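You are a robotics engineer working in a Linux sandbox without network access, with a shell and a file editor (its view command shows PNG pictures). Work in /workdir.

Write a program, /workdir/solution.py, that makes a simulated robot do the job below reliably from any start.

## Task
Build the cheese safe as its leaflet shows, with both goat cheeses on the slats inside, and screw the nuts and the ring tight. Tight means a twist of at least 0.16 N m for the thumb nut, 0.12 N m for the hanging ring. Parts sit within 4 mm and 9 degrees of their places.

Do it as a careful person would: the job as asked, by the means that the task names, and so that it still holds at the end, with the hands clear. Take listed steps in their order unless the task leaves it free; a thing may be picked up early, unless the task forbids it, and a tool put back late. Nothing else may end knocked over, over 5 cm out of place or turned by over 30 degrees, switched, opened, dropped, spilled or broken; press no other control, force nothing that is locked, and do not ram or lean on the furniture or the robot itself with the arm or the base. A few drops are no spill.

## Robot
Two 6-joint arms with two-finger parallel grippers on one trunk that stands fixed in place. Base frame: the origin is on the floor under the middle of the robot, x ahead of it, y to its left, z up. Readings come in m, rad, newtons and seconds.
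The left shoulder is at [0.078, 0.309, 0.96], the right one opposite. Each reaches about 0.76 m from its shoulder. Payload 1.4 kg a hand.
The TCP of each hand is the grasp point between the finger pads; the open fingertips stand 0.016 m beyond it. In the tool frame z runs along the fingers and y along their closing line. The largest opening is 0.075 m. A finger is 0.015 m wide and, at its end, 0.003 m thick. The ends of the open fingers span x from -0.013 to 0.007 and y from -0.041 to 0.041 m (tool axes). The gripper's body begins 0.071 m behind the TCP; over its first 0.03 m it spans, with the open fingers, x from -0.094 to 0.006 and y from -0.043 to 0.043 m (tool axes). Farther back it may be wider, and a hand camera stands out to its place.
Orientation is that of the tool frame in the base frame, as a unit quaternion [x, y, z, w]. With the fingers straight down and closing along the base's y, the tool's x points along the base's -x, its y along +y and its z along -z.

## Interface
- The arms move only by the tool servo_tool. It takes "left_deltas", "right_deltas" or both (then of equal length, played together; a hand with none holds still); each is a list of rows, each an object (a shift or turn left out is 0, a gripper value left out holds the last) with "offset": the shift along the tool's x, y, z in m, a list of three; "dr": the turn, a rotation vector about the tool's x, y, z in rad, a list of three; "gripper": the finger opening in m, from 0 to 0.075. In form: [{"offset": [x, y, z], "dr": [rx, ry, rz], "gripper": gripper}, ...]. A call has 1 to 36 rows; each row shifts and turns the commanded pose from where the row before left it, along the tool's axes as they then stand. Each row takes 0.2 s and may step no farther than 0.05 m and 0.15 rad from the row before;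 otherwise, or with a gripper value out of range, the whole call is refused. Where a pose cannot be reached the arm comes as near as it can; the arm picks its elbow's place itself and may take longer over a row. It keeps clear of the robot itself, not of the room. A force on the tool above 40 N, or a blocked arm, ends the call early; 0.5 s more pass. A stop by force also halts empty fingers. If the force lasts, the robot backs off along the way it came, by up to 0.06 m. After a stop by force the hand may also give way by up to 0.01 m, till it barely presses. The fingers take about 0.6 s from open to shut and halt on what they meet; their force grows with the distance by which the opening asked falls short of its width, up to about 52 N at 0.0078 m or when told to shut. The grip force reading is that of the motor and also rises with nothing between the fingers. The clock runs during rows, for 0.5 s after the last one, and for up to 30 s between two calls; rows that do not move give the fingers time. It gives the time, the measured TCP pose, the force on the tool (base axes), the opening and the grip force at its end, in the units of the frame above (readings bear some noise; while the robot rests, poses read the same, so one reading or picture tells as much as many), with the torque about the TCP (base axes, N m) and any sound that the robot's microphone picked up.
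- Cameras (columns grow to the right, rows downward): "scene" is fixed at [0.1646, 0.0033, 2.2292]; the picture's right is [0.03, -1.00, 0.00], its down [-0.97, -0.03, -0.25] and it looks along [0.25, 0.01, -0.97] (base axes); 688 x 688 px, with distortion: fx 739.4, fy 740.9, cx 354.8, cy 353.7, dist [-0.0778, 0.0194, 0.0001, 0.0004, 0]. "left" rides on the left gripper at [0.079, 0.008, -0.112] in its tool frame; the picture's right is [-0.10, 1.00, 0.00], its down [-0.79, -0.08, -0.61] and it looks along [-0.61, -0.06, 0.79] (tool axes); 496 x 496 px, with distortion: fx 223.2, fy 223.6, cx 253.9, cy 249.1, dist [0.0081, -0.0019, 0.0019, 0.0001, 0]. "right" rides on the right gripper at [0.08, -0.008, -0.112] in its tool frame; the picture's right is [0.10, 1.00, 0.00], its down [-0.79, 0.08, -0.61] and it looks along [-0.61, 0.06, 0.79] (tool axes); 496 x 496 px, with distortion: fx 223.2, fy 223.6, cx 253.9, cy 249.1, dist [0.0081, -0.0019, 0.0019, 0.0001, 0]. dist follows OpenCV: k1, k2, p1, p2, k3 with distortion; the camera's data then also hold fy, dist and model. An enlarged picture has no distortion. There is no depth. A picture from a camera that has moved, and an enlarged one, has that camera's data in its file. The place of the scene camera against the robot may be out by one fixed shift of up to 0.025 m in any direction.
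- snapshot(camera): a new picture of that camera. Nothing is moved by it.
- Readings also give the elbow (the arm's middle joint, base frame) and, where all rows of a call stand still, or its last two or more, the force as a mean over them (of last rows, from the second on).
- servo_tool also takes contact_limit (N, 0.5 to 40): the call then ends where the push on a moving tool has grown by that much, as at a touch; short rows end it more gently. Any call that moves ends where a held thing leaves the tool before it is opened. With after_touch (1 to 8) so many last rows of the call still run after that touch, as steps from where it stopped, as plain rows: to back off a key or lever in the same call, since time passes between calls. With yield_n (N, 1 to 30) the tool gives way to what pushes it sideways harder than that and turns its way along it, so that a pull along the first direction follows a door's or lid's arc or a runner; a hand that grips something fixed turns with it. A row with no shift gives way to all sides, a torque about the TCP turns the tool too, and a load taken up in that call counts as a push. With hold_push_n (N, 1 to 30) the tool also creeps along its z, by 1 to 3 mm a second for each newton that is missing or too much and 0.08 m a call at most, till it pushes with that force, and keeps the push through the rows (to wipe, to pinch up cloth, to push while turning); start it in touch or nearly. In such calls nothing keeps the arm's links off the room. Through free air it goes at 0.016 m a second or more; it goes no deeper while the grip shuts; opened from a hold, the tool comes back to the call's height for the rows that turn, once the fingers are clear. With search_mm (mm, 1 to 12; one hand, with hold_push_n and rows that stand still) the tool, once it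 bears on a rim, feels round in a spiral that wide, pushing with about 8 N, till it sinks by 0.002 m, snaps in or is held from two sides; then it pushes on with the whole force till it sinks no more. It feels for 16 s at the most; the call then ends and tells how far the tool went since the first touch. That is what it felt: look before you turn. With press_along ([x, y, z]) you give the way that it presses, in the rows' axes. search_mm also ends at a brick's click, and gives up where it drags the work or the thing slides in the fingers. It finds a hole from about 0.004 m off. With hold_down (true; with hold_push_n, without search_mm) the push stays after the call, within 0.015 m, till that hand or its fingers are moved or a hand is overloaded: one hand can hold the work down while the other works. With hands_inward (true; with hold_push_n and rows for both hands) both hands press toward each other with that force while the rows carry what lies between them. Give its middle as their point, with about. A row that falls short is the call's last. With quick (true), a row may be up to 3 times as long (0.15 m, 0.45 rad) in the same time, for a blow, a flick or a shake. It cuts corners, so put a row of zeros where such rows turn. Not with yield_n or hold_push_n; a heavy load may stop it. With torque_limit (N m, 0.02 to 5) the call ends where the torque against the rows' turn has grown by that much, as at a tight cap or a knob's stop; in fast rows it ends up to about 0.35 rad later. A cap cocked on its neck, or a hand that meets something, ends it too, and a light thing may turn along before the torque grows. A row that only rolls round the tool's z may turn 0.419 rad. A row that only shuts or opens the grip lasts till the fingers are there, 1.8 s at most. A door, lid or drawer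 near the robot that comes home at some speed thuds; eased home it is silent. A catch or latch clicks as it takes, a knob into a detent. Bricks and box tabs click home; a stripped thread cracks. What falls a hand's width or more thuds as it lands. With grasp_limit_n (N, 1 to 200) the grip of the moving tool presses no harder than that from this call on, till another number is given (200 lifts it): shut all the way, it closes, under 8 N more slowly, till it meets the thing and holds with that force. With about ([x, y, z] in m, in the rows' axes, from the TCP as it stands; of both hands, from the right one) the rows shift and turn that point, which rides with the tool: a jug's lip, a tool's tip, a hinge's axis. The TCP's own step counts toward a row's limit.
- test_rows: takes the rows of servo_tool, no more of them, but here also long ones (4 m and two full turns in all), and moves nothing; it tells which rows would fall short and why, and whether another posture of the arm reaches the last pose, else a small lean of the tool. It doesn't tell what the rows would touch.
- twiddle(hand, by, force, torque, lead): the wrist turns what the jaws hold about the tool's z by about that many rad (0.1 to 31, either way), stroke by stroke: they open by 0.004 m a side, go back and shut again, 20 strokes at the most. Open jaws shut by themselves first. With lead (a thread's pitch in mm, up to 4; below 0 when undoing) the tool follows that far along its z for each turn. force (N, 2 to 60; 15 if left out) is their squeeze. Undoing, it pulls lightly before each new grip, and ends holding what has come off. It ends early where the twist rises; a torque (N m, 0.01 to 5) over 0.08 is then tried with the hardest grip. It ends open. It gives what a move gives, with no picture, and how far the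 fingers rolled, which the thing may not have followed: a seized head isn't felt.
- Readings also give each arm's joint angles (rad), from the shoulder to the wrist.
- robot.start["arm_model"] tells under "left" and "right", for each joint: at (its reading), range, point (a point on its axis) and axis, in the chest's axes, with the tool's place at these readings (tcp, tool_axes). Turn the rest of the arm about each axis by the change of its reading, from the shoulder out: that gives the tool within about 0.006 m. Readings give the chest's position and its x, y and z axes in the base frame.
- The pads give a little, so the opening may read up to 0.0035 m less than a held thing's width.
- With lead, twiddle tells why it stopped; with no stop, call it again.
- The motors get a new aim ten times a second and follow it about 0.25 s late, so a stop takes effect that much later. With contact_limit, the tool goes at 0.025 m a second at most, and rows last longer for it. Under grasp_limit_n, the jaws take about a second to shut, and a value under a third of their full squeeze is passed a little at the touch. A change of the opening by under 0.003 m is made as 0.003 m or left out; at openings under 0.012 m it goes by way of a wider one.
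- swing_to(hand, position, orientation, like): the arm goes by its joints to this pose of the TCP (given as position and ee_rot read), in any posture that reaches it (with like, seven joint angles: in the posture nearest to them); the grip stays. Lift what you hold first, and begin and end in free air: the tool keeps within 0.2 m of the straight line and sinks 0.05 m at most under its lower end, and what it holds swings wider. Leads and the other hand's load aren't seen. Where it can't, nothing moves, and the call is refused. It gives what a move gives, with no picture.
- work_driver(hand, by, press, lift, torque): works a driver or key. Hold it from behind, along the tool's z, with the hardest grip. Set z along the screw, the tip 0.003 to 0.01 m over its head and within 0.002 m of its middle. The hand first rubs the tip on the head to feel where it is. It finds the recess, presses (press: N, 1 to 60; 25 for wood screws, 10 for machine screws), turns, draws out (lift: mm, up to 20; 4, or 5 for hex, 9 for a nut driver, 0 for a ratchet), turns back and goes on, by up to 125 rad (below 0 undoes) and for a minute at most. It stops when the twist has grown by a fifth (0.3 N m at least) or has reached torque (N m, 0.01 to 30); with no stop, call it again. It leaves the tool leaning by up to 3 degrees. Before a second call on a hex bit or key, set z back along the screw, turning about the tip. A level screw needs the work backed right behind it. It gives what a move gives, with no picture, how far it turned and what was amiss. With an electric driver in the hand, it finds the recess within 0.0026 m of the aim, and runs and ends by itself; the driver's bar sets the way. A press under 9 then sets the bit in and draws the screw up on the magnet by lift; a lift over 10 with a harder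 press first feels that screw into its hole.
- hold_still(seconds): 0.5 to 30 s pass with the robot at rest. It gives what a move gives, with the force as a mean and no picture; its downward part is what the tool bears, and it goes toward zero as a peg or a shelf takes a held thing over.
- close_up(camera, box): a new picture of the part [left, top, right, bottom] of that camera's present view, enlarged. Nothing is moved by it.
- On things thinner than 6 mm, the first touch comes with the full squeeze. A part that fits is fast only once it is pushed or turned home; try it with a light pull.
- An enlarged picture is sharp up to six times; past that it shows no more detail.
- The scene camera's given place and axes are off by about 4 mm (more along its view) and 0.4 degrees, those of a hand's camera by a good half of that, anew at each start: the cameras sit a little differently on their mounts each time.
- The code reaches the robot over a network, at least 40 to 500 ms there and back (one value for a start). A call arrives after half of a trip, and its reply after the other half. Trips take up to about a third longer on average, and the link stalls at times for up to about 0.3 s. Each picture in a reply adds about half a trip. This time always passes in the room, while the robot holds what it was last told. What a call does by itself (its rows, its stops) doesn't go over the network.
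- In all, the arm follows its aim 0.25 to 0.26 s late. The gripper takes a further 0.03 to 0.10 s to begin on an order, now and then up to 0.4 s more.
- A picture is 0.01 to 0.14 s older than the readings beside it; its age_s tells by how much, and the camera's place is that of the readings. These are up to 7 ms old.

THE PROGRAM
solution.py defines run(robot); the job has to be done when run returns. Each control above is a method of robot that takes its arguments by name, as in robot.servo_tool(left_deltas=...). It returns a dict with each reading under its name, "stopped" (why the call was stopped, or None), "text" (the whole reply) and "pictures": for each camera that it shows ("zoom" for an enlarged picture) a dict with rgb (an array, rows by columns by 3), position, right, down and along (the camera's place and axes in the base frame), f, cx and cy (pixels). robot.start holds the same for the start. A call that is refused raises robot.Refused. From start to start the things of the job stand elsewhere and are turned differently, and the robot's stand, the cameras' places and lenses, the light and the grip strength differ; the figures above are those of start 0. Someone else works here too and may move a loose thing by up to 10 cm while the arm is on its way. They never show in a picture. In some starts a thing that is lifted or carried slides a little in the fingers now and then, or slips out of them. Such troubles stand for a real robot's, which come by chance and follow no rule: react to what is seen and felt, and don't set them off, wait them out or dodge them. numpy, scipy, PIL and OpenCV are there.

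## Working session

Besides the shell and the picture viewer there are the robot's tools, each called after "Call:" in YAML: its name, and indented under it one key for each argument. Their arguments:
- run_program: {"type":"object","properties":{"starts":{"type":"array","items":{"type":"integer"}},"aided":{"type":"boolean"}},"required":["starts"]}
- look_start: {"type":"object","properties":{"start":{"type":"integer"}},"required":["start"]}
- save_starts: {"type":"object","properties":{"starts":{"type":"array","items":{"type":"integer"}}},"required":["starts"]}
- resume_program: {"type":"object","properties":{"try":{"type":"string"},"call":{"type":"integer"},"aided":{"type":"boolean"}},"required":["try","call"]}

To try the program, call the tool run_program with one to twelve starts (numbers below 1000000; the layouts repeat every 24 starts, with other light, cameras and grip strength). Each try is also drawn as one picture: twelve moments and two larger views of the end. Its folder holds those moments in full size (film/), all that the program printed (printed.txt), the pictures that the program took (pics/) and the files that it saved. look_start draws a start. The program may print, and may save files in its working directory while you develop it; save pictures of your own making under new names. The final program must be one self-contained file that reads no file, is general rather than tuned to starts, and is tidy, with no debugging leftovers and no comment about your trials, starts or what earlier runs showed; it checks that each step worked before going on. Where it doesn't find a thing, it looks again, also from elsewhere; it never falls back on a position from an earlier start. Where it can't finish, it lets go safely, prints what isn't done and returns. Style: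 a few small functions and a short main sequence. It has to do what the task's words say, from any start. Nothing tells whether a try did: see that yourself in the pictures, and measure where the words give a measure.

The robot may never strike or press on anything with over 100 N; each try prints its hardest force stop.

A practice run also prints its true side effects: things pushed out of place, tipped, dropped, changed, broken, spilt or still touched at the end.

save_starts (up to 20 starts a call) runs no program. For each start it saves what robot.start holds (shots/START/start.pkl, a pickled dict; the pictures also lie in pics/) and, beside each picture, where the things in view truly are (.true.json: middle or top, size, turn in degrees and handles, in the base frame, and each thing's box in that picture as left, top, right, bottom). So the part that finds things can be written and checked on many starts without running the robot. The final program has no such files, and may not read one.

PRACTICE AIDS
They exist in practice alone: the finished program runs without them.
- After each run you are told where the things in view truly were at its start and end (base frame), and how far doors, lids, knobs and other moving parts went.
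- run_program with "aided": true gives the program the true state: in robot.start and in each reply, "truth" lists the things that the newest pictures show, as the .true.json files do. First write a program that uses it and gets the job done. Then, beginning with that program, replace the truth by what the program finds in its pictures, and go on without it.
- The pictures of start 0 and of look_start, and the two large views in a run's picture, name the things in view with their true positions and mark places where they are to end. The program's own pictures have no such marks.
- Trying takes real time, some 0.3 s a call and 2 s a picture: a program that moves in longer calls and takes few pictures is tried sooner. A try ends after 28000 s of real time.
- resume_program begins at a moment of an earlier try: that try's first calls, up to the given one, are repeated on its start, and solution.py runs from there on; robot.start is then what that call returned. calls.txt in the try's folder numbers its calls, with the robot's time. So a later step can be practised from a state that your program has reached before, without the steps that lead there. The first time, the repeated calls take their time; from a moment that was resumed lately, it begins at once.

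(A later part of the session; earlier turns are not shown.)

```bash
cd /workdir; cat src/e_find.py src/f_ways.py src/g_grips.py
```

```text
# ---------------------------------------------------------------- finding parts

def resting(kind, *turns):
    """How a part lies on the table after these turns, against a flat frame under its middle."""
    shape, T = SHAPES[kind], functools.reduce(np.matmul, [turn(v) for v in turns], np.eye(4))
    return shifted(T, -np.r_[carry(T, shape.middle)[:2], carry(T, shape.corners)[:, 2].min()])


# For each kind: its colour, and its ways to lie with the turns to try (step and span, in degrees).
LOOKS = dict(
    roof=(BLUE, [(resting("roof"), 5, 90)]),
    base=(WOOD, [(resting("base"), 5, 90)]),
    rack=(WOOD, [(resting("rack"), 5, 180)]),
    leaflet=(PAPER, [(resting("leaflet", -48 * DEG * EZ), 6, 100)]),
    post=(BLUE, [(resting("post"), 18, 360), (resting("post", np.pi / 2 * EY), 8, 180)]),
    cheese=(CREAM, [(resting("cheese"), 360, 360), (resting("cheese", np.pi / 2 * EY), 15, 180)]),
    slat=(WOOD, [(resting("slat"), 4, 180)]),
    nut=(BRASS, [(resting("nut"), 360, 360)]),
    ring=(DARK, [(resting("ring", -106.2 * DEG * EX), 15, 360), (resting("ring"), 20, 180)]),
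    panel=(WOOD, [(resting("panel", np.pi / 2 * EX), 6, 180)]))
# Moves after which a part looks much the same.
VARIANTS = dict(base=np.array([np.eye(4), turn(np.pi / 2 * EZ)]), rack=np.array([pose((0, y, 0)) for y in (0, 0.05, -0.05)]))


def on_table(shift_mm, turn_deg):
    return spread(vec(shift_mm, shift_mm, 0.25), vec(0.2, 0.2, turn_deg))


def table_bounds(view, bodies):
    """How far ahead of the robot the table begins, and where it ends to the right and to the left."""
    def table_share(xs, ys):
        pixels = view.project(np.stack(np.meshgrid(xs, ys, TABLE_Z), -1)[:, :, 0])
        hidden = cast([body for body in bodies if body.kind == "robot"], view.T[:3, 3], view.rays(pixels))[2].reshape(pixels.shape[:2]) >= 0
        return view.colours(view.sample(pixels))[..., TABLE] * (view.inside(pixels) & ~hidden)

    def beginning(places, shares, level):
        share = np.percentile(shares, 65, axis=0)
        return places[np.cumsum(share - level * np.percentile(share, 85)).argmin()]

    xs, ys = np.arange(0.1, 0.6, MM), np.arange(0.75, 0.3, -3 * MM)
    edge = beginning(xs, table_share(xs, np.arange(-0.5, 0.5, 0.01)), 0.8)
    return edge, *(beginning(side * ys, table_share(edge + np.arange(0.03, 0.5, 0.01), side * ys).T, 0.7) for side in SIGNS)


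def unexplained(cell, view, colour):
    """For each pixel: how much it has this colour without a known body being the reason, and whether one covers it."""
    bodies = cell.bodies()
    _, _, colours, owners = render(view, bodies, 2)
    opaque = np.array([body.kind in ("robot", "leaflet") for body in bodies] + [False])[owners]
    reason = opaque | (owners >= 0) & ((colours == colour) | (colours == OTHER))

    def grown(mask, by):
        return cv2.dilate(cv2.resize(mask.astype(np.uint8), (view.size,) * 2), np.ones((by, by))) > 0

    return view.like[..., colour].astype(np.float32) * ~grown(reason, 3), grown(owners >= 0, 1)


def template(view, shape, T, colour):
    """Pixel offsets on a shape and just round it, from the pixel of its middle."""
    centre, corners = view.project(carry(T, shape.middle)), view.project(carry(T, shape.corners))
    step = max(np.sqrt(np.prod(np.ptp(corners, axis=0))) / 28, 1.0)
    grid = np.stack(np.meshgrid(*[np.arange(a - 3 * step, b + 3 * step, step) for a, b in zip(corners.min(0), corners.max(0))]), -1)
    depth, colours = shape.cast(carry(inverse(T), view.T[:3, 3]), view.rays(grid) @ T[:3, :3])
    on = (np.isfinite(depth) & (colours == colour)).reshape(grid.shape[:2])
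    around = (cv2.dilate(on.astype(np.uint8), np.ones((5, 5))) > 0) & ~np.isfinite(depth).reshape(on.shape)
    return [np.round(grid[mask] - centre).astype(int) for mask in (on, around)]


def proposals(cell, view, kind):
    """Poses at which a part of this kind would explain the picture's colours, the best first."""
    (colour, rests), shape, found = LOOKS[kind], SHAPES[kind], []
    like, covered = unexplained(cell, view, colour)
    tile = view.size // (8 if shape.reach < 0.1 else 4)
    inner, plain = np.where(covered, np.maximum(like, 0.35), like), np.uint8(like > 0.6)

    def mean(picture, pixels):
        return cv2.remap(picture, pixels.astype(np.int16), None, cv2.INTER_NEAREST, borderMode=cv2.BORDER_REPLICATE).mean(1)

    for (rest, step, span), corner in itertools.product(rests, itertools.product(range(0, view.size, tile), repeat=2)):
        height = TABLE_Z + carry(rest, shape.middle)[2]
        spot = view.on_level(vec(*corner) + tile / 2, height)[0]
        if not (0.05 < spot[0] < 1.15 and abs(spot[1]) < 0.85):
            continue
        size = view.scale(spot) * np.sort(shape.high - shape.low)[1]
        seeds = corner + np.stack(np.meshgrid(*[np.arange(0, tile, max(int(size / 16), 2))] * 2), -1).reshape(-1, 2)
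        about = seeds[:, None] + RANDOM.normal(0, size / 4, (24, 2)).astype(int)
        seeds = seeds[(mean(like, about) > 0.42) | (mean(plain, about) > 0.2)]
        for yaw in np.arange(0, span, step) * DEG if len(seeds) else ():
            on, around = template(view, shape, flat(*spot[:2], yaw) @ rest, colour)
            scores = mean(inner, seeds[:, None] + on) - mean(like, seeds[:, None] + around)
            odds = 1.0 if rest is rests[0][0] else 0.8
            found.append((scores.max() * odds, flat(*view.on_level(seeds[scores.argmax()], height)[0, :2], yaw) @ rest))
    kept = []
    for score, T in sorted(found, key=lambda entry: -entry[0]):
        new = all(np.abs(difference(T, other) / spread(20, 40)).max() > 1 for _, other in kept)
        if score > 0.22 and len(kept) < 12 and new and cell.edge - 0.06 < T[0, 3] < 1.05:
            kept.append((score, T))
    return kept


def try_pose(cell, view, body, T, leaning):
    """Fits a body that is not known yet from one guess. Gives the merit and the filter's state, and undoes the fit."""
    belief, bodies, before, results = cell.belief, cell.bodies() + [body], cell.belief.state(), []
    belief.put(body, T, None, on_table(3 + 70 * body.shape.reach, 5) + leaning)
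    belief.nudge(rough_step(belief, [view], [body], bodies, alone=True))
    for rough in body.T @ VARIANTS.get(body.kind, np.eye(4)[None]):
        belief.restore(before)
        belief.put(body, rough, None, spread(20, 3) if body.kind == "leaflet" else on_table(40, 12) + leaning)
        pairs, body.grooves = fit(belief, [view], [body], bodies, 3 * MM + 0.05 * body.shape.reach), np.zeros(4)
        if body.kind == "post" and read_grooves(belief, view, body, bodies):
            belief.loosen(body, on_table(5, 10) + leaning / 2)
            pairs = fit(belief, [view], [body], bodies, 3 * MM)
        results.append(((merit(pairs, [view], body, bodies) or 0) * stands_free(body, body.T, cell.things), belief.state()))
    belief.restore(before)
    return best_of(results)


def best_of(results):
    return max(results, key=lambda result: result[0])


def confirm(cell, camera, body, T):
    """Fits a body to a close picture round a proposed pose; it stays there if edges and colours agree."""
    view = camera.zoom(carry(T, body.shape.corners * 1.15))
    score, state = try_pose(cell, view, body, T, 0)
    if 0.55 < score < 1.35:
        middle = carry(T, body.shape.middle)
        near = [other for _, other in proposals(cell, view, body.kind) if np.linalg.norm(carry(other, body.shape.middle) - middle) < 0.025]
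        score, state = best_of([(score, state)] + [try_pose(cell, view, body, other, 0) for other in near[:4]])
        if 0.75 < score < 1.25:
            leaning = [try_pose(cell, view, body, other, spread((0, 0, 3), (5, 5, 0))) for other in [T] + near[:2]]
            score, state = best_of([(score, state)] + [(other - 0.15, state) for other, state in leaning])
    trace("confirm", body.kind, round(score, 2))
    if score > 1.08:
        cell.belief.restore(state)
    return score > 1.08


def stands_free(body, T, others):
    """Whether a body at this pose would leave the others their room."""
    depths = [other.shape.distance(carry(inverse(other.T) @ T, body.shape.skin)) for other in others]
    return all((depth < 1.5 * MM).mean() < 0.3 and (depth < -MM).mean() < 0.15 for depth in depths)


def find(cell, view, missing):
    """Looks in one picture for the bodies that are missing, the plainest first; those found join the known ones."""
    for least, kind in itertools.product((0.55, 0.25), LOOKS):
        wanted, refused = [body for body in missing if body.kind == kind and body not in cell.things], 0
        for score, T in proposals(cell, view, kind) if wanted else ():
            plain = score > least - 2 * SHAPES[kind].reach
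            if wanted and plain and refused < 3 and stands_free(wanted[-1], T, cell.things):
                if confirm(cell, view.camera, wanted[-1], T):
                    cell.things.append(wanted.pop())
                else:
                    refused += 1
                trace("find", kind, round(score, 2))


# ---------------------------------------------------------------- free ways

FAR = 0.03


def table_gaps(shape, poses):
    return (poses[..., 2, :3] @ shape.corners.T).min(-1) + poses[..., 2, 3] - TABLE_Z


def gaps(shape, poses, bodies):
    """For each pose of a shape: how near it comes to the bodies, up to FAR. The robot counts as 15 mm nearer."""
    result, middles, back = np.full(len(poses), FAR), poses[:, :3, :3] @ shape.middle + poses[:, :3, 3], inverse(poses)
    for body in bodies:
        T, extra = body.T, 15 * MM * (body.kind == "robot")
        off = np.abs(carry(inverse(T), middles) - body.shape.middle) - (body.shape.high - body.shape.low) / 2
        near = np.flatnonzero(np.linalg.norm(np.maximum(off, 0), axis=1) < shape.reach + FAR)
        for some in np.array_split(near, len(near) // 100 + 1):
            D = (back[some] @ T).astype(np.float32)
            points = D[:, :3, :3] @ body.shape.skin.T.astype(np.float32) + D[:, :3, 3:]
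            room = ((shape.high - shape.low) / 2 + FAR + extra).astype(np.float32)[:, None]
            which, number = np.nonzero((np.abs(points - shape.middle.astype(np.float32)[:, None]) < room).all(1))
            if len(which):
                np.minimum.at(result, some[which], shape.distance(points[which, :, number]) - extra)
    return result


def clearance(arm, postures, bodies, hand=None):
    """For each posture: how near the arm, its hand and its load come to the bodies and the table."""
    frames = joint_frames(arm.shoulder, postures)
    movers = [(hand or arm.hand.shape, frames[6]), (LINKS[1], frames[2]), (LINKS[2], frames[3])]
    if arm.held and not hand:
        movers.append((arm.held.shape, frames[6] @ arm.held.local))
    return np.min([np.minimum(gaps(shape, poses, bodies), table_gaps(shape, poses)) for shape, poses in movers], 0)


def is_free(cell, arm, first, last, ends, margin):
    """Whether the arm gets from one posture to another by this margin; near the route's ends it may pass more closely."""
    postures = np.linspace(first, last, int(np.abs(last - first).max() / 0.035) + 3)
    places = arm.tool(postures)[:, :3, 3]
    need = np.min([np.minimum(margin, min(gap - MM, margin / 4) + 4 * margin * np.linalg.norm(places - end, axis=1)) for end, gap in ends], 0)
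    if arm.held and cell.inset(places).min() < min(0.03, *(cell.inset(end) - MM for end, _ in ends)):
        return False
    return all((clearance(arm, postures[k::3], cell.obstacles(arm)) >= need[k::3]).all() for k in range(3))


def way_points(cell, arm, first, last):
    """Postures over both ends of a route, and others that lie more or less between them."""
    lifted = np.array([shifted(arm.tool(q), rise * EZ + back * unit((arm.shoulder - arm.tool(q)[:3, 3]) * (1, 1, 0)))
                       for q in (first, last) for rise, back in ((0.03, 0), (0.06, 0.01), (0.11, 0), (0.11, 0.06), (0.17, 0.1), (0.03, 0.08))])
    blends = first + RANDOM.uniform(0, 1, (60, 1)) * (last - first)
    noise = RANDOM.normal(size=(60, 3)) * (0.25, 0.35, 0.25) - (0, 0.35, 0)
    blends[:, :4] += np.c_[noise, -noise[:, 1:].sum(1)]
    postures = np.clip(np.r_[arm.posture(lifted), blends], JOINT_LOW + 0.05, JOINT_HIGH - 0.05)
    return postures[clearance(arm, postures, cell.obstacles(arm)) > np.where(np.arange(len(postures)) < len(lifted), 0.002, 0.02)]


def cheapest_path(costs, sources, ends):
    """The cheapest chain of nodes from one of the sources to one of the ends."""
    totals, before, _ = dijkstra(np.where(np.isfinite(costs), costs + 1e-9, 0), indices=sources, return_predecessors=True, min_only=True)
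    path = [min(ends, key=totals.__getitem__)]
    while before[path[0]] >= 0:
        path.insert(0, before[path[0]])
    return path if len(path) > 1 else None


def route(cell, arm, goal, margin=0.02):
    """Postures that lead to the goal clear of everything, or None."""
    nodes = np.array([arm.q, goal])
    ends = list(zip(arm.tool(nodes)[:, :3, 3], clearance(arm, nodes, cell.obstacles(arm))))
    if ends[1][1] < 0:
        return None
    if is_free(cell, arm, *nodes, ends, margin):
        return [goal]
    nodes = np.r_[nodes, way_points(cell, arm, *nodes)]
    places, checked = arm.tool(nodes)[:, :3, 3], set()
    costs = np.abs(nodes - nodes[:, None]).max(-1) + 4 * np.linalg.norm(places - places[:, None], axis=-1) + 0.15
    costs[0, 1] = np.inf
    while len(checked) < 250 and (path := cheapest_path(costs, [0], [1])):
        for a, b in zip(path, path[1:]):
            if (a, b) not in checked and not is_free(cell, arm, nodes[a], nodes[b], ends, margin):
                costs[a, b] = np.inf
            checked.add((a, b))
            if costs[a, b] == np.inf:
                break
        else:
            return nodes[path[1:]]
    return route(cell, arm, goal, margin / 2) if margin > 0.006 else None


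def viewpoint(cell, arm, points, distance, across=None, shun=(), lowest=0.0):
    """A posture from which the arm's camera sees these points; across names a line of sight to differ from."""
    postures = np.r_[[arm.q], RANDOM.uniform(JOINT_LOW + 0.15, JOINT_HIGH - 0.15, (30000, 6)) * (0.6, 1, 1, 1, 0.8, 0.8)]
    tools = arm.tool(postures)
    cameras = tools @ arm.camera.local
    sight = points.mean(0) - cameras[:, :3, 3]
    x, y, z = np.einsum("ni,nij->jn", unit(sight), cameras[:, :3, :3])
    cost = np.abs(np.linalg.norm(sight, axis=1) - distance) / 0.08 + 0.3 * np.abs(postures - arm.q).max(1)
    cost += np.where((z > 0) & (np.hypot(x * 0.7, y + 0.35) < 0.25) & (tools[:, 2, 3] > TABLE_Z + lowest), 0, np.inf)
    if across is None:
        cost += 2 * unit(sight)[:, 2]
    else:
        cost += 3 * (unit(sight * (1, 1, 0)) @ unit(across * (1, 1, 0))) ** 2 + 3 * np.abs(unit(sight)[:, 2] + 0.35)
    cost[0] -= 0.7
    best = np.argsort(cost)[:min(80, np.isfinite(cost).sum())]
    bodies = cell.obstacles(arm)
    best = best[clearance(arm, postures[best], bodies + list(shun)) > FAR - MM] if len(best) else best
    for number in best[:40]:
        origin = cameras[number, :3, 3]
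        depth = cast(bodies, origin, unit(points - origin))[0]
        cost[number] += 8 * (depth < np.linalg.norm(points - origin, axis=1) - 0.02).mean()
    return postures[min(best[:40], key=cost.__getitem__)] if len(best) else None


# ---------------------------------------------------------------- grips, and chains of them

def yaws(count, span=2 * np.pi):
    return np.array([turn(k * span / count * EZ) for k in range(count)])


def flipped(turns, axis, height):
    return np.r_[turns, turns @ turn(np.pi * unit(axis), height * MM * EZ)]


# The turns that leave each part as it is.
SAME = dict(slat=yaws(2), cheese=flipped(yaws(24), EX, 15.7), post=flipped(yaws(1), EX + EY, 50), panel=flipped(yaws(2), EX, 49.5),
            roof=yaws(4), nut=yaws(24), ring=yaws(2))
# Where each part is pinched: x and z of the spot, closing line, width, how far past the TCP the spot lies (mm), and a cost.
PINCHES = dict(
    slat=[(x, z, EY, 12, 11, (x / 28) ** 2 + (z - 9) / 5) for x in (-46, -22, 0, 22, 46) for z in (9, 11, 12.5)],
    cheese=[(0, z, EY, 56, 5, (z - 17) / 10) for z in (17, 22)],
    post=[(0, z, side * EY, 26, 9, cost) for z, cost in ((3, 1.5), (12, 0), (26, 0), (50, 0.5), (74, 0), (88, 0), (97, 1.5)) for side in SIGNS],
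    peg=[(0, z, EY, 34, depth, (z - 86) / 8 + (depth - 8) / 4) for z in (86, 91, 95) for depth in (8, 11)],
    panel=[(x, 91, EY, 6, 7, abs(x) / 80) for x in (-42, -20, 0, 20, 42)],
    roof=[(0, z, R[:3, 1], 36, 9, (z - 23) / 10) for z in (23, 25.5) for R in yaws(6, np.pi / 2)],
    nut=[(0, z, EY, 24, 11.5, (z - 9.5) / 4) for z in (9.5, 11, 12.5)],
    ring=[(0, z, axis, 26, 11, 0.3) for z in (5, 7.5) for axis in (EX, EY)] + [(0, 30, EX, 35.5, depth, 0.5) for depth in (8, 13)]
    + [(0, 42, EY, 6, 5, 0)])
REST_TURNS = dict(post=range(0, 360, 30), ring=range(0, 360, 45), slat=range(0, 180, 20), roof=range(0, 90, 30))
HOVER = 0.04


@functools.cache
def grips(kind):
    """The tool poses, in the part's frame, that hold it without the hand touching it elsewhere."""
    found = []
    for x, z, axis, width, depth, cost in PINCHES[kind]:
        upright = pose(vec(x, 0, z) * MM, np.array([np.cross(EZ, axis), axis, -EZ]).T)
        tools = np.array([upright @ turn(angle * EY) @ pose(-depth * MM * EZ) for angle in np.arange(0, 360, 3.75 if kind in ("nut", "peg") else 7.5) * DEG])
        clear = gaps(hand_shape(round(width) + 6), tools, [Body(kind, np.eye(4))]) > 1.5 * MM
        found += [(tool, width * MM, cost) for tool in tools[clear]]
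    return SimpleNamespace(**dict(zip(("tools", "widths", "costs"), map(np.array, zip(*found)))))


def tightness(room, scale):
    return np.where(room > 0.15 * scale, 3 * np.exp(-np.maximum(room, 0) / scale), np.inf)


def grips_on(cell, part):
    """The grips to reckon with: all of them, or the one in which a hand has the part."""
    if part.parent in cell.arms:
        return SimpleNamespace(tools=inverse(part.local)[None], widths=vec(part.parent.width), costs=vec(0))
    return grips(part.kind)


class Spot:
    """A pose at which a part is taken or left, with the cost of each grip there, by arm and equal turn."""

    def __init__(self, cell, part, T, rise=HOVER, after=None, turns=None, pinches=None):
        self.cell, self.part, self.T, self.after, self.checked = cell, part, T, after or self, False
        self.grips = pinches or grips_on(cell, part)
        self.tools = (T @ (SAME[part.kind] if turns is None else turns))[:, None] @ self.grips.tools
        self.postures = np.array([arm.posture(self.tools) for arm in cell.arms])
        self.lifted = np.array([arm.posture(shifted(self.tools, rise * EZ)) for arm in cell.arms])
        self.dislike = np.array([self.grips.costs / 2 + 0.5 * (1 + self.tools[..., 2, 2]) + self.ill_luck(arm) for arm in cell.arms])
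        self.costs = self.dislike + tightness(np.minimum(leeway(self.postures), leeway(self.lifted)), 0.1)
        self.costs[[part.parent is cell.other(arm) for arm in cell.arms]] = np.inf
        self.rough = self.costs + tightness(table_gaps(hand_shape(40), self.tools), 4 * MM)

    @property
    def cost(self):
        return (self.costs if self.checked else self.rough).min(1)

    def ill_luck(self, arm):
        """Counts against tool poses like those at which something has gone wrong."""
        return sum(2 * np.exp(-np.square((self.tools - tool) * (2, 2, 2, 25)).sum((-1, -2))) for tool in arm.mishaps)

    def check(self, things=None):
        """Adds what it costs to pass close by the other things."""
        if self.checked:
            return self
        others = [body for body in things or self.cell.things if body is not self.part] + [self.cell.chest]
        self.costs[~np.isfinite(self.rough)], self.checked = np.inf, True
        for (number, arm), width in itertools.product(enumerate(self.cell.arms), np.unique(self.grips.widths)):
            some = np.isfinite(self.costs[number]) & (self.grips.widths == width)
            if some.any():
                hand = hand_shape(round(width / MM) + 12)
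                room = np.minimum(*(clearance(arm, postures[number][some], others, hand) for postures in (self.postures, self.lifted)))
                self.costs[number][some] += tightness(room, 4 * MM)
        return self


def free_places(cell, part, count=10):
    """Places on the table with room for the part, spread out, and outside the ground that is kept free."""
    half = (part.shape.high - part.shape.low)[:2] / 2
    grid = np.array([(x, y, TABLE_Z) for x in np.arange(0.25, 0.62, 0.02) for y in np.arange(-0.54, 0.55, 0.02)])
    taken = np.vstack([carry(body.T, body.shape.skin[::3]) for body in cell.things + cell.kept_free if body is not part])
    room, inset = cKDTree(taken[:, :2]).query(grid[:, :2])[0], cell.inset(grid)
    merit = np.minimum(room - np.linalg.norm(half), 0.07) + 0.4 * np.minimum(inset, 0.1) - 0.12 * grid[:, 0] - 0.03 * np.abs(grid[:, 1])
    merit[(room < 0.025 + half.min()) | (inset < 0.04 + half.max())] = -np.inf
    places = []
    while len(places) < count and merit.max() > -np.inf:
        places.append(grid[merit.argmax()])
        merit[np.linalg.norm(grid - places[-1], axis=1) < 0.075] = -np.inf
    return places


def rest_spots(cell, part, drop=0.0):
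    """Where a part may be let go, that far over the table, to be taken anew. A ring that is let go at a slant settles upright."""
    others = [body for body in cell.things + cell.kept_free if body is not part]
    if part.kind == "panel":
        slots = [cell.loose("rack")[0].T @ pose(vec(0, y, z) * MM + drop * EZ) for y, z in RACK_SLOTS]
        return [Spot(cell, part, T) for T in slots if gaps(part.shape, T[None], [body for body in others if body.kind == "panel"])[0] > 0.01]
    spots = []
    for place, yaw in itertools.product(free_places(cell, part), REST_TURNS.get(part.kind, [0])):
        frame = flat(*place[:2], yaw * DEG, TABLE_Z + drop)
        if gaps(part.shape, (frame @ resting(part.kind))[None], others)[0] < 0.015:
            continue
        spots.append(Spot(cell, part, frame @ resting(part.kind)))
        if part.kind == "ring":
            upright = spots[-1]
            spots += [Spot(cell, part, frame @ resting("ring", slant * DEG * EX), after=upright) for slant in (-18, -25)]
            spots += [Spot(cell, part, frame @ LOOKS["ring"][1][0][0])]
    return spots


def cheapest_chain(sources, rests, goals, direct=True):
    """The cheapest chain of spots from a source to a goal, with one grip from each to the next."""
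    spots, first, last = sources + rests + goals, len(sources), len(sources) + len(rests)
    arrive, leave = (np.array([spot.cost.ravel() for spot in some]) for some in (spots, [spot.after for spot in spots]))
    costs = np.array([(row + arrive).min(1) + 3 for row in leave])
    while True:
        costs[:, :first] = costs[last:] = np.inf
        costs[:first, last:] += 0 if direct else np.inf
        path = cheapest_path(costs, range(first), range(last, len(spots)))
        unchecked = [k for k in path or () if not (spots[k].checked and spots[k].after.checked) and (direct or k < last)]
        if not unchecked:
            return ([spots[k] for k in path], costs[path[:-1], path[1:]].sum()) if path else (None, np.inf)
        for k in unchecked:
            spots[k].check()
            spots[k].after.check()
            arrive[k], leave[k] = spots[k].cost.ravel(), spots[k].after.cost.ravel()
            costs[k], costs[:, k] = (leave[k] + arrive).min(1) + 3, (leave + arrive[k]).min(1) + 3


def first_leg(cell, parts, ends, direct=True):
    """The next carry that brings one of the parts nearer to one of the end spots, or there if one grip does."""
    sources = [Spot(cell, part, part.T) for part in parts]
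    chain, cost = cheapest_chain(sources, [], ends) if direct else (None, np.inf)
    if cost > 9.5:
        chain, cost = cheapest_chain(sources, rest_spots(cell, parts[0]), ends, direct)
    return chain and leg_between(cell, *chain[:2], ends)


def leg_between(cell, source, target, ends):
    """The arm, hold and final pose with which a part best goes from one spot to another."""
    costs = source.cost + target.cost
    number, grip = np.unravel_index(costs.argmin(), costs.shape)
    here, there = (spot.tools[spot.costs[number, :, grip].argmin(), grip] for spot in (source, target))
    hold, width = inverse(source.part.T) @ here, source.grips.widths[grip]
    trace("leg", source.part.kind, cell.arms[number].name, target in ends, round(costs.min(), 1), "pitch", *(round(np.arccos(min(1, -T[2, 2])) / DEG) for T in (here, there)))
    return SimpleNamespace(part=source.part, arm=cell.arms[number], hold=hold, width=width, gap=min(width + 15 * MM, 0.075),
                           target=there @ inverse(hold), goal=ends.index(target) if target in ends else None, cost=costs.min())



def held_leg(cell, arm, ends):
    """The carry for a part that is in the hand already: to one of the end spots if its hold allows, or else to a rest."""
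    for drop in (0, 0.004, 0.012, 0.025):
        spots = [spot.check() for some in (ends, rest_spots(cell, arm.held, drop)) for spot in sorted(some, key=lambda spot: spot.cost.min())[:25]]
        if any(spot.cost.min() < np.inf for spot in spots):
            target = min(spots, key=lambda spot: spot.cost.min() + 4 * (spot not in ends))
            there = target.tools[target.costs[cell.arms.index(arm), :, 0].argmin(), 0]
            trace("held leg", arm.held.kind, arm.name, round(target.cost.min(), 1), target in ends, drop)
            return SimpleNamespace(part=arm.held, arm=arm, target=there @ arm.held.local, goal=ends.index(target) if target in ends else None)
    raise Failed(f"no place for the {arm.held.kind}")
```

```bash
cd /workdir; cat src/h_cell.py src/i_survey.py
```

```text
# ---------------------------------------------------------------- the robot at its table

STOCK = dict(leaflet=1, roof=1, base=1, rack=1, post=4, cheese=2, slat=4, nut=4, ring=1)


class Cell:
    """The robot, the things that it knows of, and the plain moves and looks."""

    def __init__(self, robot):
        self.robot, self.belief, self.things, self.kept_free = robot, Belief(), [], []
        self.arms = [Arm(robot, name, self.belief) for name in ("left", "right")]
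        self.scene = self.belief.add(Camera(robot, "scene"), spread(15, 0.35))
        self.chest, self.floor = Body("robot", np.eye(4), shape=CHEST), Body("room", flat(0, 0), shape=FLOOR)
        self.stock = [self.belief.add(Body(kind, np.eye(4)), spread(1, 1)) for kind, count in STOCK.items() for _ in range(count)]
        self.base = next(body for body in self.stock if body.kind == "base")
        self.edge, self.ends, self.upset = 0.0, (-1.0, 1.0), False
        self.troubles = (Failed, robot.Refused, ValueError, LookupError, cv2.error)

    def measure_table(self, view):
        self.edge, *self.ends = table_bounds(view, self.bodies())
        self.floor.local = flat(self.edge, 0)

    def inset(self, points):
        """How far these points lie inside the table's outline."""
        return np.min([points[..., 0] - self.edge, points[..., 1] - self.ends[0], self.ends[1] - points[..., 1]], 0)

    @property
    def safe(self):
        return [self.base] + [body for body in self.things if body.seat is not None]

    def other(self, arm):
        return self.arms[arm is self.arms[0]]

    def bodies(self):
        return self.things + [self.chest, self.floor] + [body for arm in self.arms for body in arm.bodies]

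    def obstacles(self, arm):
        return [body for body in self.things if body is not arm.held] + [self.chest] + self.other(arm).bodies

    def loose(self, kind):
        return [body for body in self.things if body.kind == kind and body.seat is None]

    def unpack_rack(self):
        """From now on the panels count as things of their own."""
        rack, = self.loose("rack")
        rack.shape = EMPTY_RACK
        for y, z in RACK_SLOTS:
            panel = self.belief.add(Body("panel", pose(vec(0, y, z) * MM), rack), spread((1.5, 0.7, 0.2), (0.7, 0.2, 0.3)))
            self.belief.attach(panel, None)
            self.things.append(panel)
            self.stock.append(panel)

    def send(self, rows, **options):
        """Plays rows, given by arm, and tells why they were stopped."""
        count = max(map(len, rows.values()))
        for first in range(0, count, 36):
            deltas = {arm.name + "_deltas": (own + [{}] * (count - len(own)))[first:first + 36] for arm, own in rows.items()}
            reply = self.robot.servo_tool(**deltas, **options)
            for arm in self.arms:
                arm.read(reply)
            trace("sent", rows, reply)
            if reply["stopped"]:
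                break
        for arm in rows:
            lag = difference(arm.aim, arm.reading)
            arm.aim = arm.reading if reply["stopped"] else nudged(arm.aim, 0.3 * np.clip(lag, -spread(2, 0.5), spread(2, 0.5)))
            if arm.held:
                self.belief.loosen(arm.held, spread(0.3, 0.3))
        return reply["stopped"]

    def move(self, arm, postures, speed=1.0, gap=None):
        """Takes the arm through postures in free air; the fingers go to gap on the way."""
        if leeway(np.array(postures)).min() < -0.08:
            raise Failed(f"the {arm.name} arm does not reach that far")
        rows = arm.rows(postures, speed) + [{}, {}]
        if gap is not None:
            rows[0]["gripper"] = gap
        stopped = self.send({arm: rows})
        if arm.has_lost:
            raise Failed(f"the {arm.held.kind} has slipped out")
        if stopped:
            raise Failed(f"the {arm.name} arm was stopped: {stopped}")

    def slide(self, arm, tool, speed=0.5, gap=None):
        self.move(arm, arm.line(tool), speed, gap)

    def travel(self, arm, goal, gap=None):
        """Goes to a posture by a free way; the other arm gives way if it has to."""
        arm.hand.shape = arm.hand.shape if gap is None else hand_shape(round(gap / MM))
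        way = route(self, arm, goal)
        if way is None and not self.other(arm).parked:
            self.park(self.other(arm))
            way = route(self, arm, goal)
        if way is None:
            raise Failed(f"no free way for the {arm.name} arm")
        if np.abs(np.array(way) - arm.q).max() > 0.01 or gap is not None:
            self.move(arm, way, 0.8 if arm.held else 1.0, gap)

    def park(self, arm):
        """Takes the arm out of the way; a hand that holds something stays over the table."""
        aside = arm.tool(np.r_[0.2 * arm.side, arm.q[1:]])
        goals = [arm.posture(shifted(aside, rise * EZ)) for rise in (0, 0.06, 0.12)] if arm.held else [arm.park] * (not arm.parked)
        for goal in goals:
            if leeway(goal) > 0 and (way := route(self, arm, goal)) is not None:
                return self.move(arm, way)

    def make_room(self, arm, tools):
        """Sends the other arm away if it is near the hand at any of these poses."""
        if clearance(arm, arm.posture(np.array(tools)), self.other(arm).bodies, hand_shape(75)).min() < FAR - MM:
            self.park(self.other(arm))

    def jostle(self, *bodies):
        """Allows for what carrying or touching may have done to these bodies."""
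        for body in bodies:
            self.belief.loosen(body, on_table(1.5, 0.5) * (1, 1, 0, 0, 0, 1) if body is self.base else spread(1.2, 1.2))

    def refit(self, views, subjects, together):
        """Corrects what is believed by these pictures, and gives the merit of each subject that they show."""
        belief, bodies, step = self.belief, self.bodies(), np.zeros(len(self.belief.P))
        for group in [subjects] if together else [[body] for body in subjects]:
            if max(stray(belief, view, group[0]) for view in views) > 10 * MM:
                rough = rough_step(belief, views, group, bodies)
                belief.nudge(rough)
                step += rough
        belief.nudge(-step)
        pairs = fit(belief, views, [body for body in self.things if body.kind != "leaflet"], bodies, first_step=step)
        scores = {body: merit(pairs, views, body, bodies) for body in subjects}
        trace("look", self, views, subjects, list(scores.values()), False)
        return {body: score for body, score in scores.items() if score is not None}

    def settle(self, views, subjects, together=False):
        """Tells whether the subjects are about where they are believed to be, and learns from the pictures if so.
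        Where one fits worse than it did, it is tried whether it has shifted, on the table or between the fingers."""
        belief, before = self.belief, self.belief.state()
        trace("before", self, views, subjects)
        start, scores = before, self.refit(views, subjects, together)
        for body in [body for body in scores if scores[body] < body.merit - 0.12 and not together]:
            best = belief.state()
            belief.restore(start)
            if body.parent in self.arms:
                belief.loosen(body, spread((7, 0.5, 7), (1.5, 7, 1.5)), body.parent.T[:3, :3])
            else:
                belief.loosen(body, on_table(8, 4) if body.seat is None else spread(3, 3))
            loosened, trial = belief.state(), self.refit(views, subjects, together)
            if trial.get(body, 0) > max(scores.get(body, 0) + 0.06, 1.15):
                start, scores = loosened, trial
                trace("shifted", body.kind)
            else:
                belief.restore(best)
        if (np.median if together else min)(list(scores.values()) or [not together]) < 0.9:
            belief.restore(before)
            return False
        for body, score in scores.items():
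            body.merit = score
        return True

    def relocate(self, views, subjects, guesses, doubt, axes=np.eye(3), least=1.1):
        """Fits the first subject anew from each guess, with the others riding on it. Keeps the best fit if it is good."""
        before, results = self.belief.state(), []
        for T, share in itertools.product(guesses, (1, 0.25)):
            self.belief.put(subjects[0], T, subjects[0].parent, share * doubt, axes)
            score = np.median(list(self.refit(views, subjects, True).values()) or [0])
            apart = stands_free(subjects[0], subjects[0].T, [other for other in self.things if other not in subjects])
            results.append((score * apart, self.belief.state()))
            self.belief.restore(before)
        score, state = best_of(results)
        trace("relocated", subjects[0].kind, *[float(result[0]) for result in results])
        if score > least:
            self.belief.restore(state)
        return score > least

    def find_in_hand(self, views, part, least=1.1):
        """Finds out how a part lies between the fingers: it may have turned or slid, and a post held by its corners may have twisted."""
        tool, size = part.parent.T, part.shape.high - part.shape.low
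        askew = wrap(np.arctan2(*(tool[:3, 1] @ part.T[:3, 1::-1])), np.pi / 2)
        twists = (0, askew, askew - np.sign(askew) * np.pi / 2) if part.kind == "post" and abs(askew) > 8 * DEG else (0,)
        guesses = [turn(angle * DEG * tool[:3, 1], tool[:3, 3]) @ part.T @ turn(twist * EZ) for twist in twists for angle in (0, 15, -15, 30, -30, 48, -48)]
        guesses += [shifted(part.T, share * size.max() * part.T[:3, size.argmax()]) for share in (0.11, -0.11, 0.22, -0.22)]
        return self.relocate(views, [part], guesses, spread((8, 2, 8), (3, 8, 3)), tool[:3, :3], least)

    def expect(self, cameras, subjects, points=None):
        """Takes a close picture of the subjects with each camera; they have to be about where they are believed to be."""
        points = np.vstack([carry(body.T, body.shape.corners) for body in subjects]) if points is None else points
        part, held = subjects[0], subjects[0].parent in self.arms
        for _ in range(2):
            views, usual = [camera.zoom(points, 0.17 if camera is self.scene else 0.45) for camera in cameras], min(part.merit - 0.1, 1.45)
            fits = self.settle(views, subjects)
            if held and (part.merit < usual or not fits) and self.find_in_hand(views, part, max(fits * part.merit + 0.08, 1.2)):
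                fits = self.settle(views, subjects)
            if fits and (part.merit > 1.12 or not held):
                if part.kind == "post" and any([read_grooves(self.belief, view, part, self.bodies()) for view in views]):
                    raise Failed("the post's grooves face another way")
                return
        raise Failed(f"the {part.kind} is not where it should be")


# ---------------------------------------------------------------- taking stock

TABLE_CORNERS = np.array([(x, y, TABLE_Z) for x in (0.15, 1.0) for y in (-0.7, 0.65)])


def missing(cell):
    return [body for body in cell.stock if body not in cell.things]


def find_safe(cell):
    """Checks that the safe stands where it stood, and looks for it round that place if it does not."""
    view = cell.scene.zoom(carry(cell.base.T, cell.base.shape.corners * 1.2), 0.17)
    cell.belief.loosen(cell.base, on_table(3, 1.5) * (1, 1, 0, 0, 0, 1))
    if not cell.settle([view], cell.safe, together=True):
        view = cell.scene.zoom(carry(cell.base.T, cell.base.shape.corners * (2.2, 2.2, 1)))
        guesses = [shifted(cell.base.T, (x, y, 0)) for x, y in itertools.product((-0.06, 0, 0.06), repeat=2)]
        if not cell.relocate([view], cell.safe, guesses, on_table(25, 10)):
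            raise Failed("the safe is not found")


def find_on_safe(cell, part):
    """Looks for a part that was last on the safe or over it: near that place, at several levels and turned about."""
    view = cell.scene.zoom(part.p + 0.09 * np.array(CORNERS), 0.17)
    below = part.p + vec(0, 0, 0.02) + 0.01 * np.array([*CORNERS, 0 * EZ])
    levels = {round(point[2] - cast(cell.things, point, -EZ[None])[0][0], 2) for point in below}
    guesses = [part.T] + [flat(*part.p[:2], yaw_of(part.T) + yaw * DEG, level) @ rest
                          for level in levels for rest, step, span in LOOKS[part.kind][1] for yaw in range(0, min(span, 180), max(step, 30))]
    cell.things.append(part)
    if not cell.relocate([view], [part], guesses, spread((12, 12, 4), (5, 5, 12))):
        cell.things.remove(part)


def look_round(cell, arm, spot, rise=0.1):
    """A wide look at a spot of the table with a hand's camera: it tells the arm's errors and shows hidden parts."""
    posture = viewpoint(cell, arm, spot + 0.08 * np.array(CORNERS) + rise * EZ, 0.3, lowest=0.22)
    if posture is None:
        return
    cell.travel(arm, posture)
    view, bodies = arm.camera.zoom(spot, 1.0), cell.bodies()
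    if arm.camera.white is None:
        arm.camera.white = table_white(view, bodies)
    subjects = [body for body in cell.things if in_view(view, body) and body.kind != "leaflet"]
    if subjects and cell.settle([view], subjects, together=True):
        for post in cell.loose("post"):
            read_grooves(cell.belief, view, post, bodies)
        find(cell, view, missing(cell))


def search(cell):
    """Looks for missing parts with the hands' cameras: where they last were, then all over the table."""
    wanted = [body for body in missing(cell) if body.kind != "leaflet"]
    spots = [body.p * (1, 1, 0) for body in wanted if body.p.any()]
    spots += [vec(cell.edge + x, y, 0) for y in (-0.1, 0.1, -0.3, 0.3, -0.52, 0.5) for x in (0.06, 0.26, 0.44)]
    for spot in spots:
        if any(body not in cell.things for body in wanted):
            look_round(cell, cell.arms[int(spot[1] < 0)], spot + TABLE_Z * EZ, 0.03)
    for arm in cell.arms:
        cell.park(arm)


def unfinished(cell):
    """The parts that are in no hand and belong to a step which is not done."""
    return [part for part in cell.things if part.kind in undone(cell) and part.parent not in cell.arms and not part.tight]


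def take_stock(cell):
    """With the arms out of the way, checks that each thing is in its place and finds those that are not."""
    for arm in cell.arms:
        cell.park(arm)
    if cell.base not in cell.things:
        return
    find_safe(cell)
    for part in unfinished(cell):
        if not cell.settle([cell.scene.zoom(carry(part.T, part.shape.corners), 0.17)], [part]):
            cell.things.remove(part)
            trace("gone", part.kind, part.p * 1e3)
    if missing(cell):
        find(cell, cell.scene.zoom(TABLE_CORNERS), missing(cell))
    for part in missing(cell):
        if part.kind in SEATS and np.abs(carry(inverse(cell.base.T), part.p)[:2]).max() < 0.12:
            find_on_safe(cell, part)
    if not any(arm.held for arm in cell.arms):
        search(cell)
    cell.things += [part for part in missing(cell) if part.seat is not None]
    for part in unfinished(cell):
        note_seated(cell, part)


def first_survey(cell):
    """Finds all things in the scene picture, and checks them with the hands' cameras."""
    for arm in cell.arms:
        cell.park(arm)
    view = cell.scene.zoom(TABLE_CORNERS)
    cell.scene.white = table_white(view, cell.bodies())
    cell.measure_table(view)
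    find(cell, view, missing(cell))
    for arm in cell.arms:
        for ahead, aside in ((0.25, 0.1), (0.15, 0.35), (0.2, -0.05)):
            look_round(cell, arm, vec(cell.edge + ahead, aside * arm.side, TABLE_Z))
        cell.park(arm)
    cell.measure_table(view)
    search(cell)
    if not (cell.loose("base") and cell.loose("rack")):
        raise Failed("the base or the rack is not found")
    cell.unpack_rack()
    return True
```

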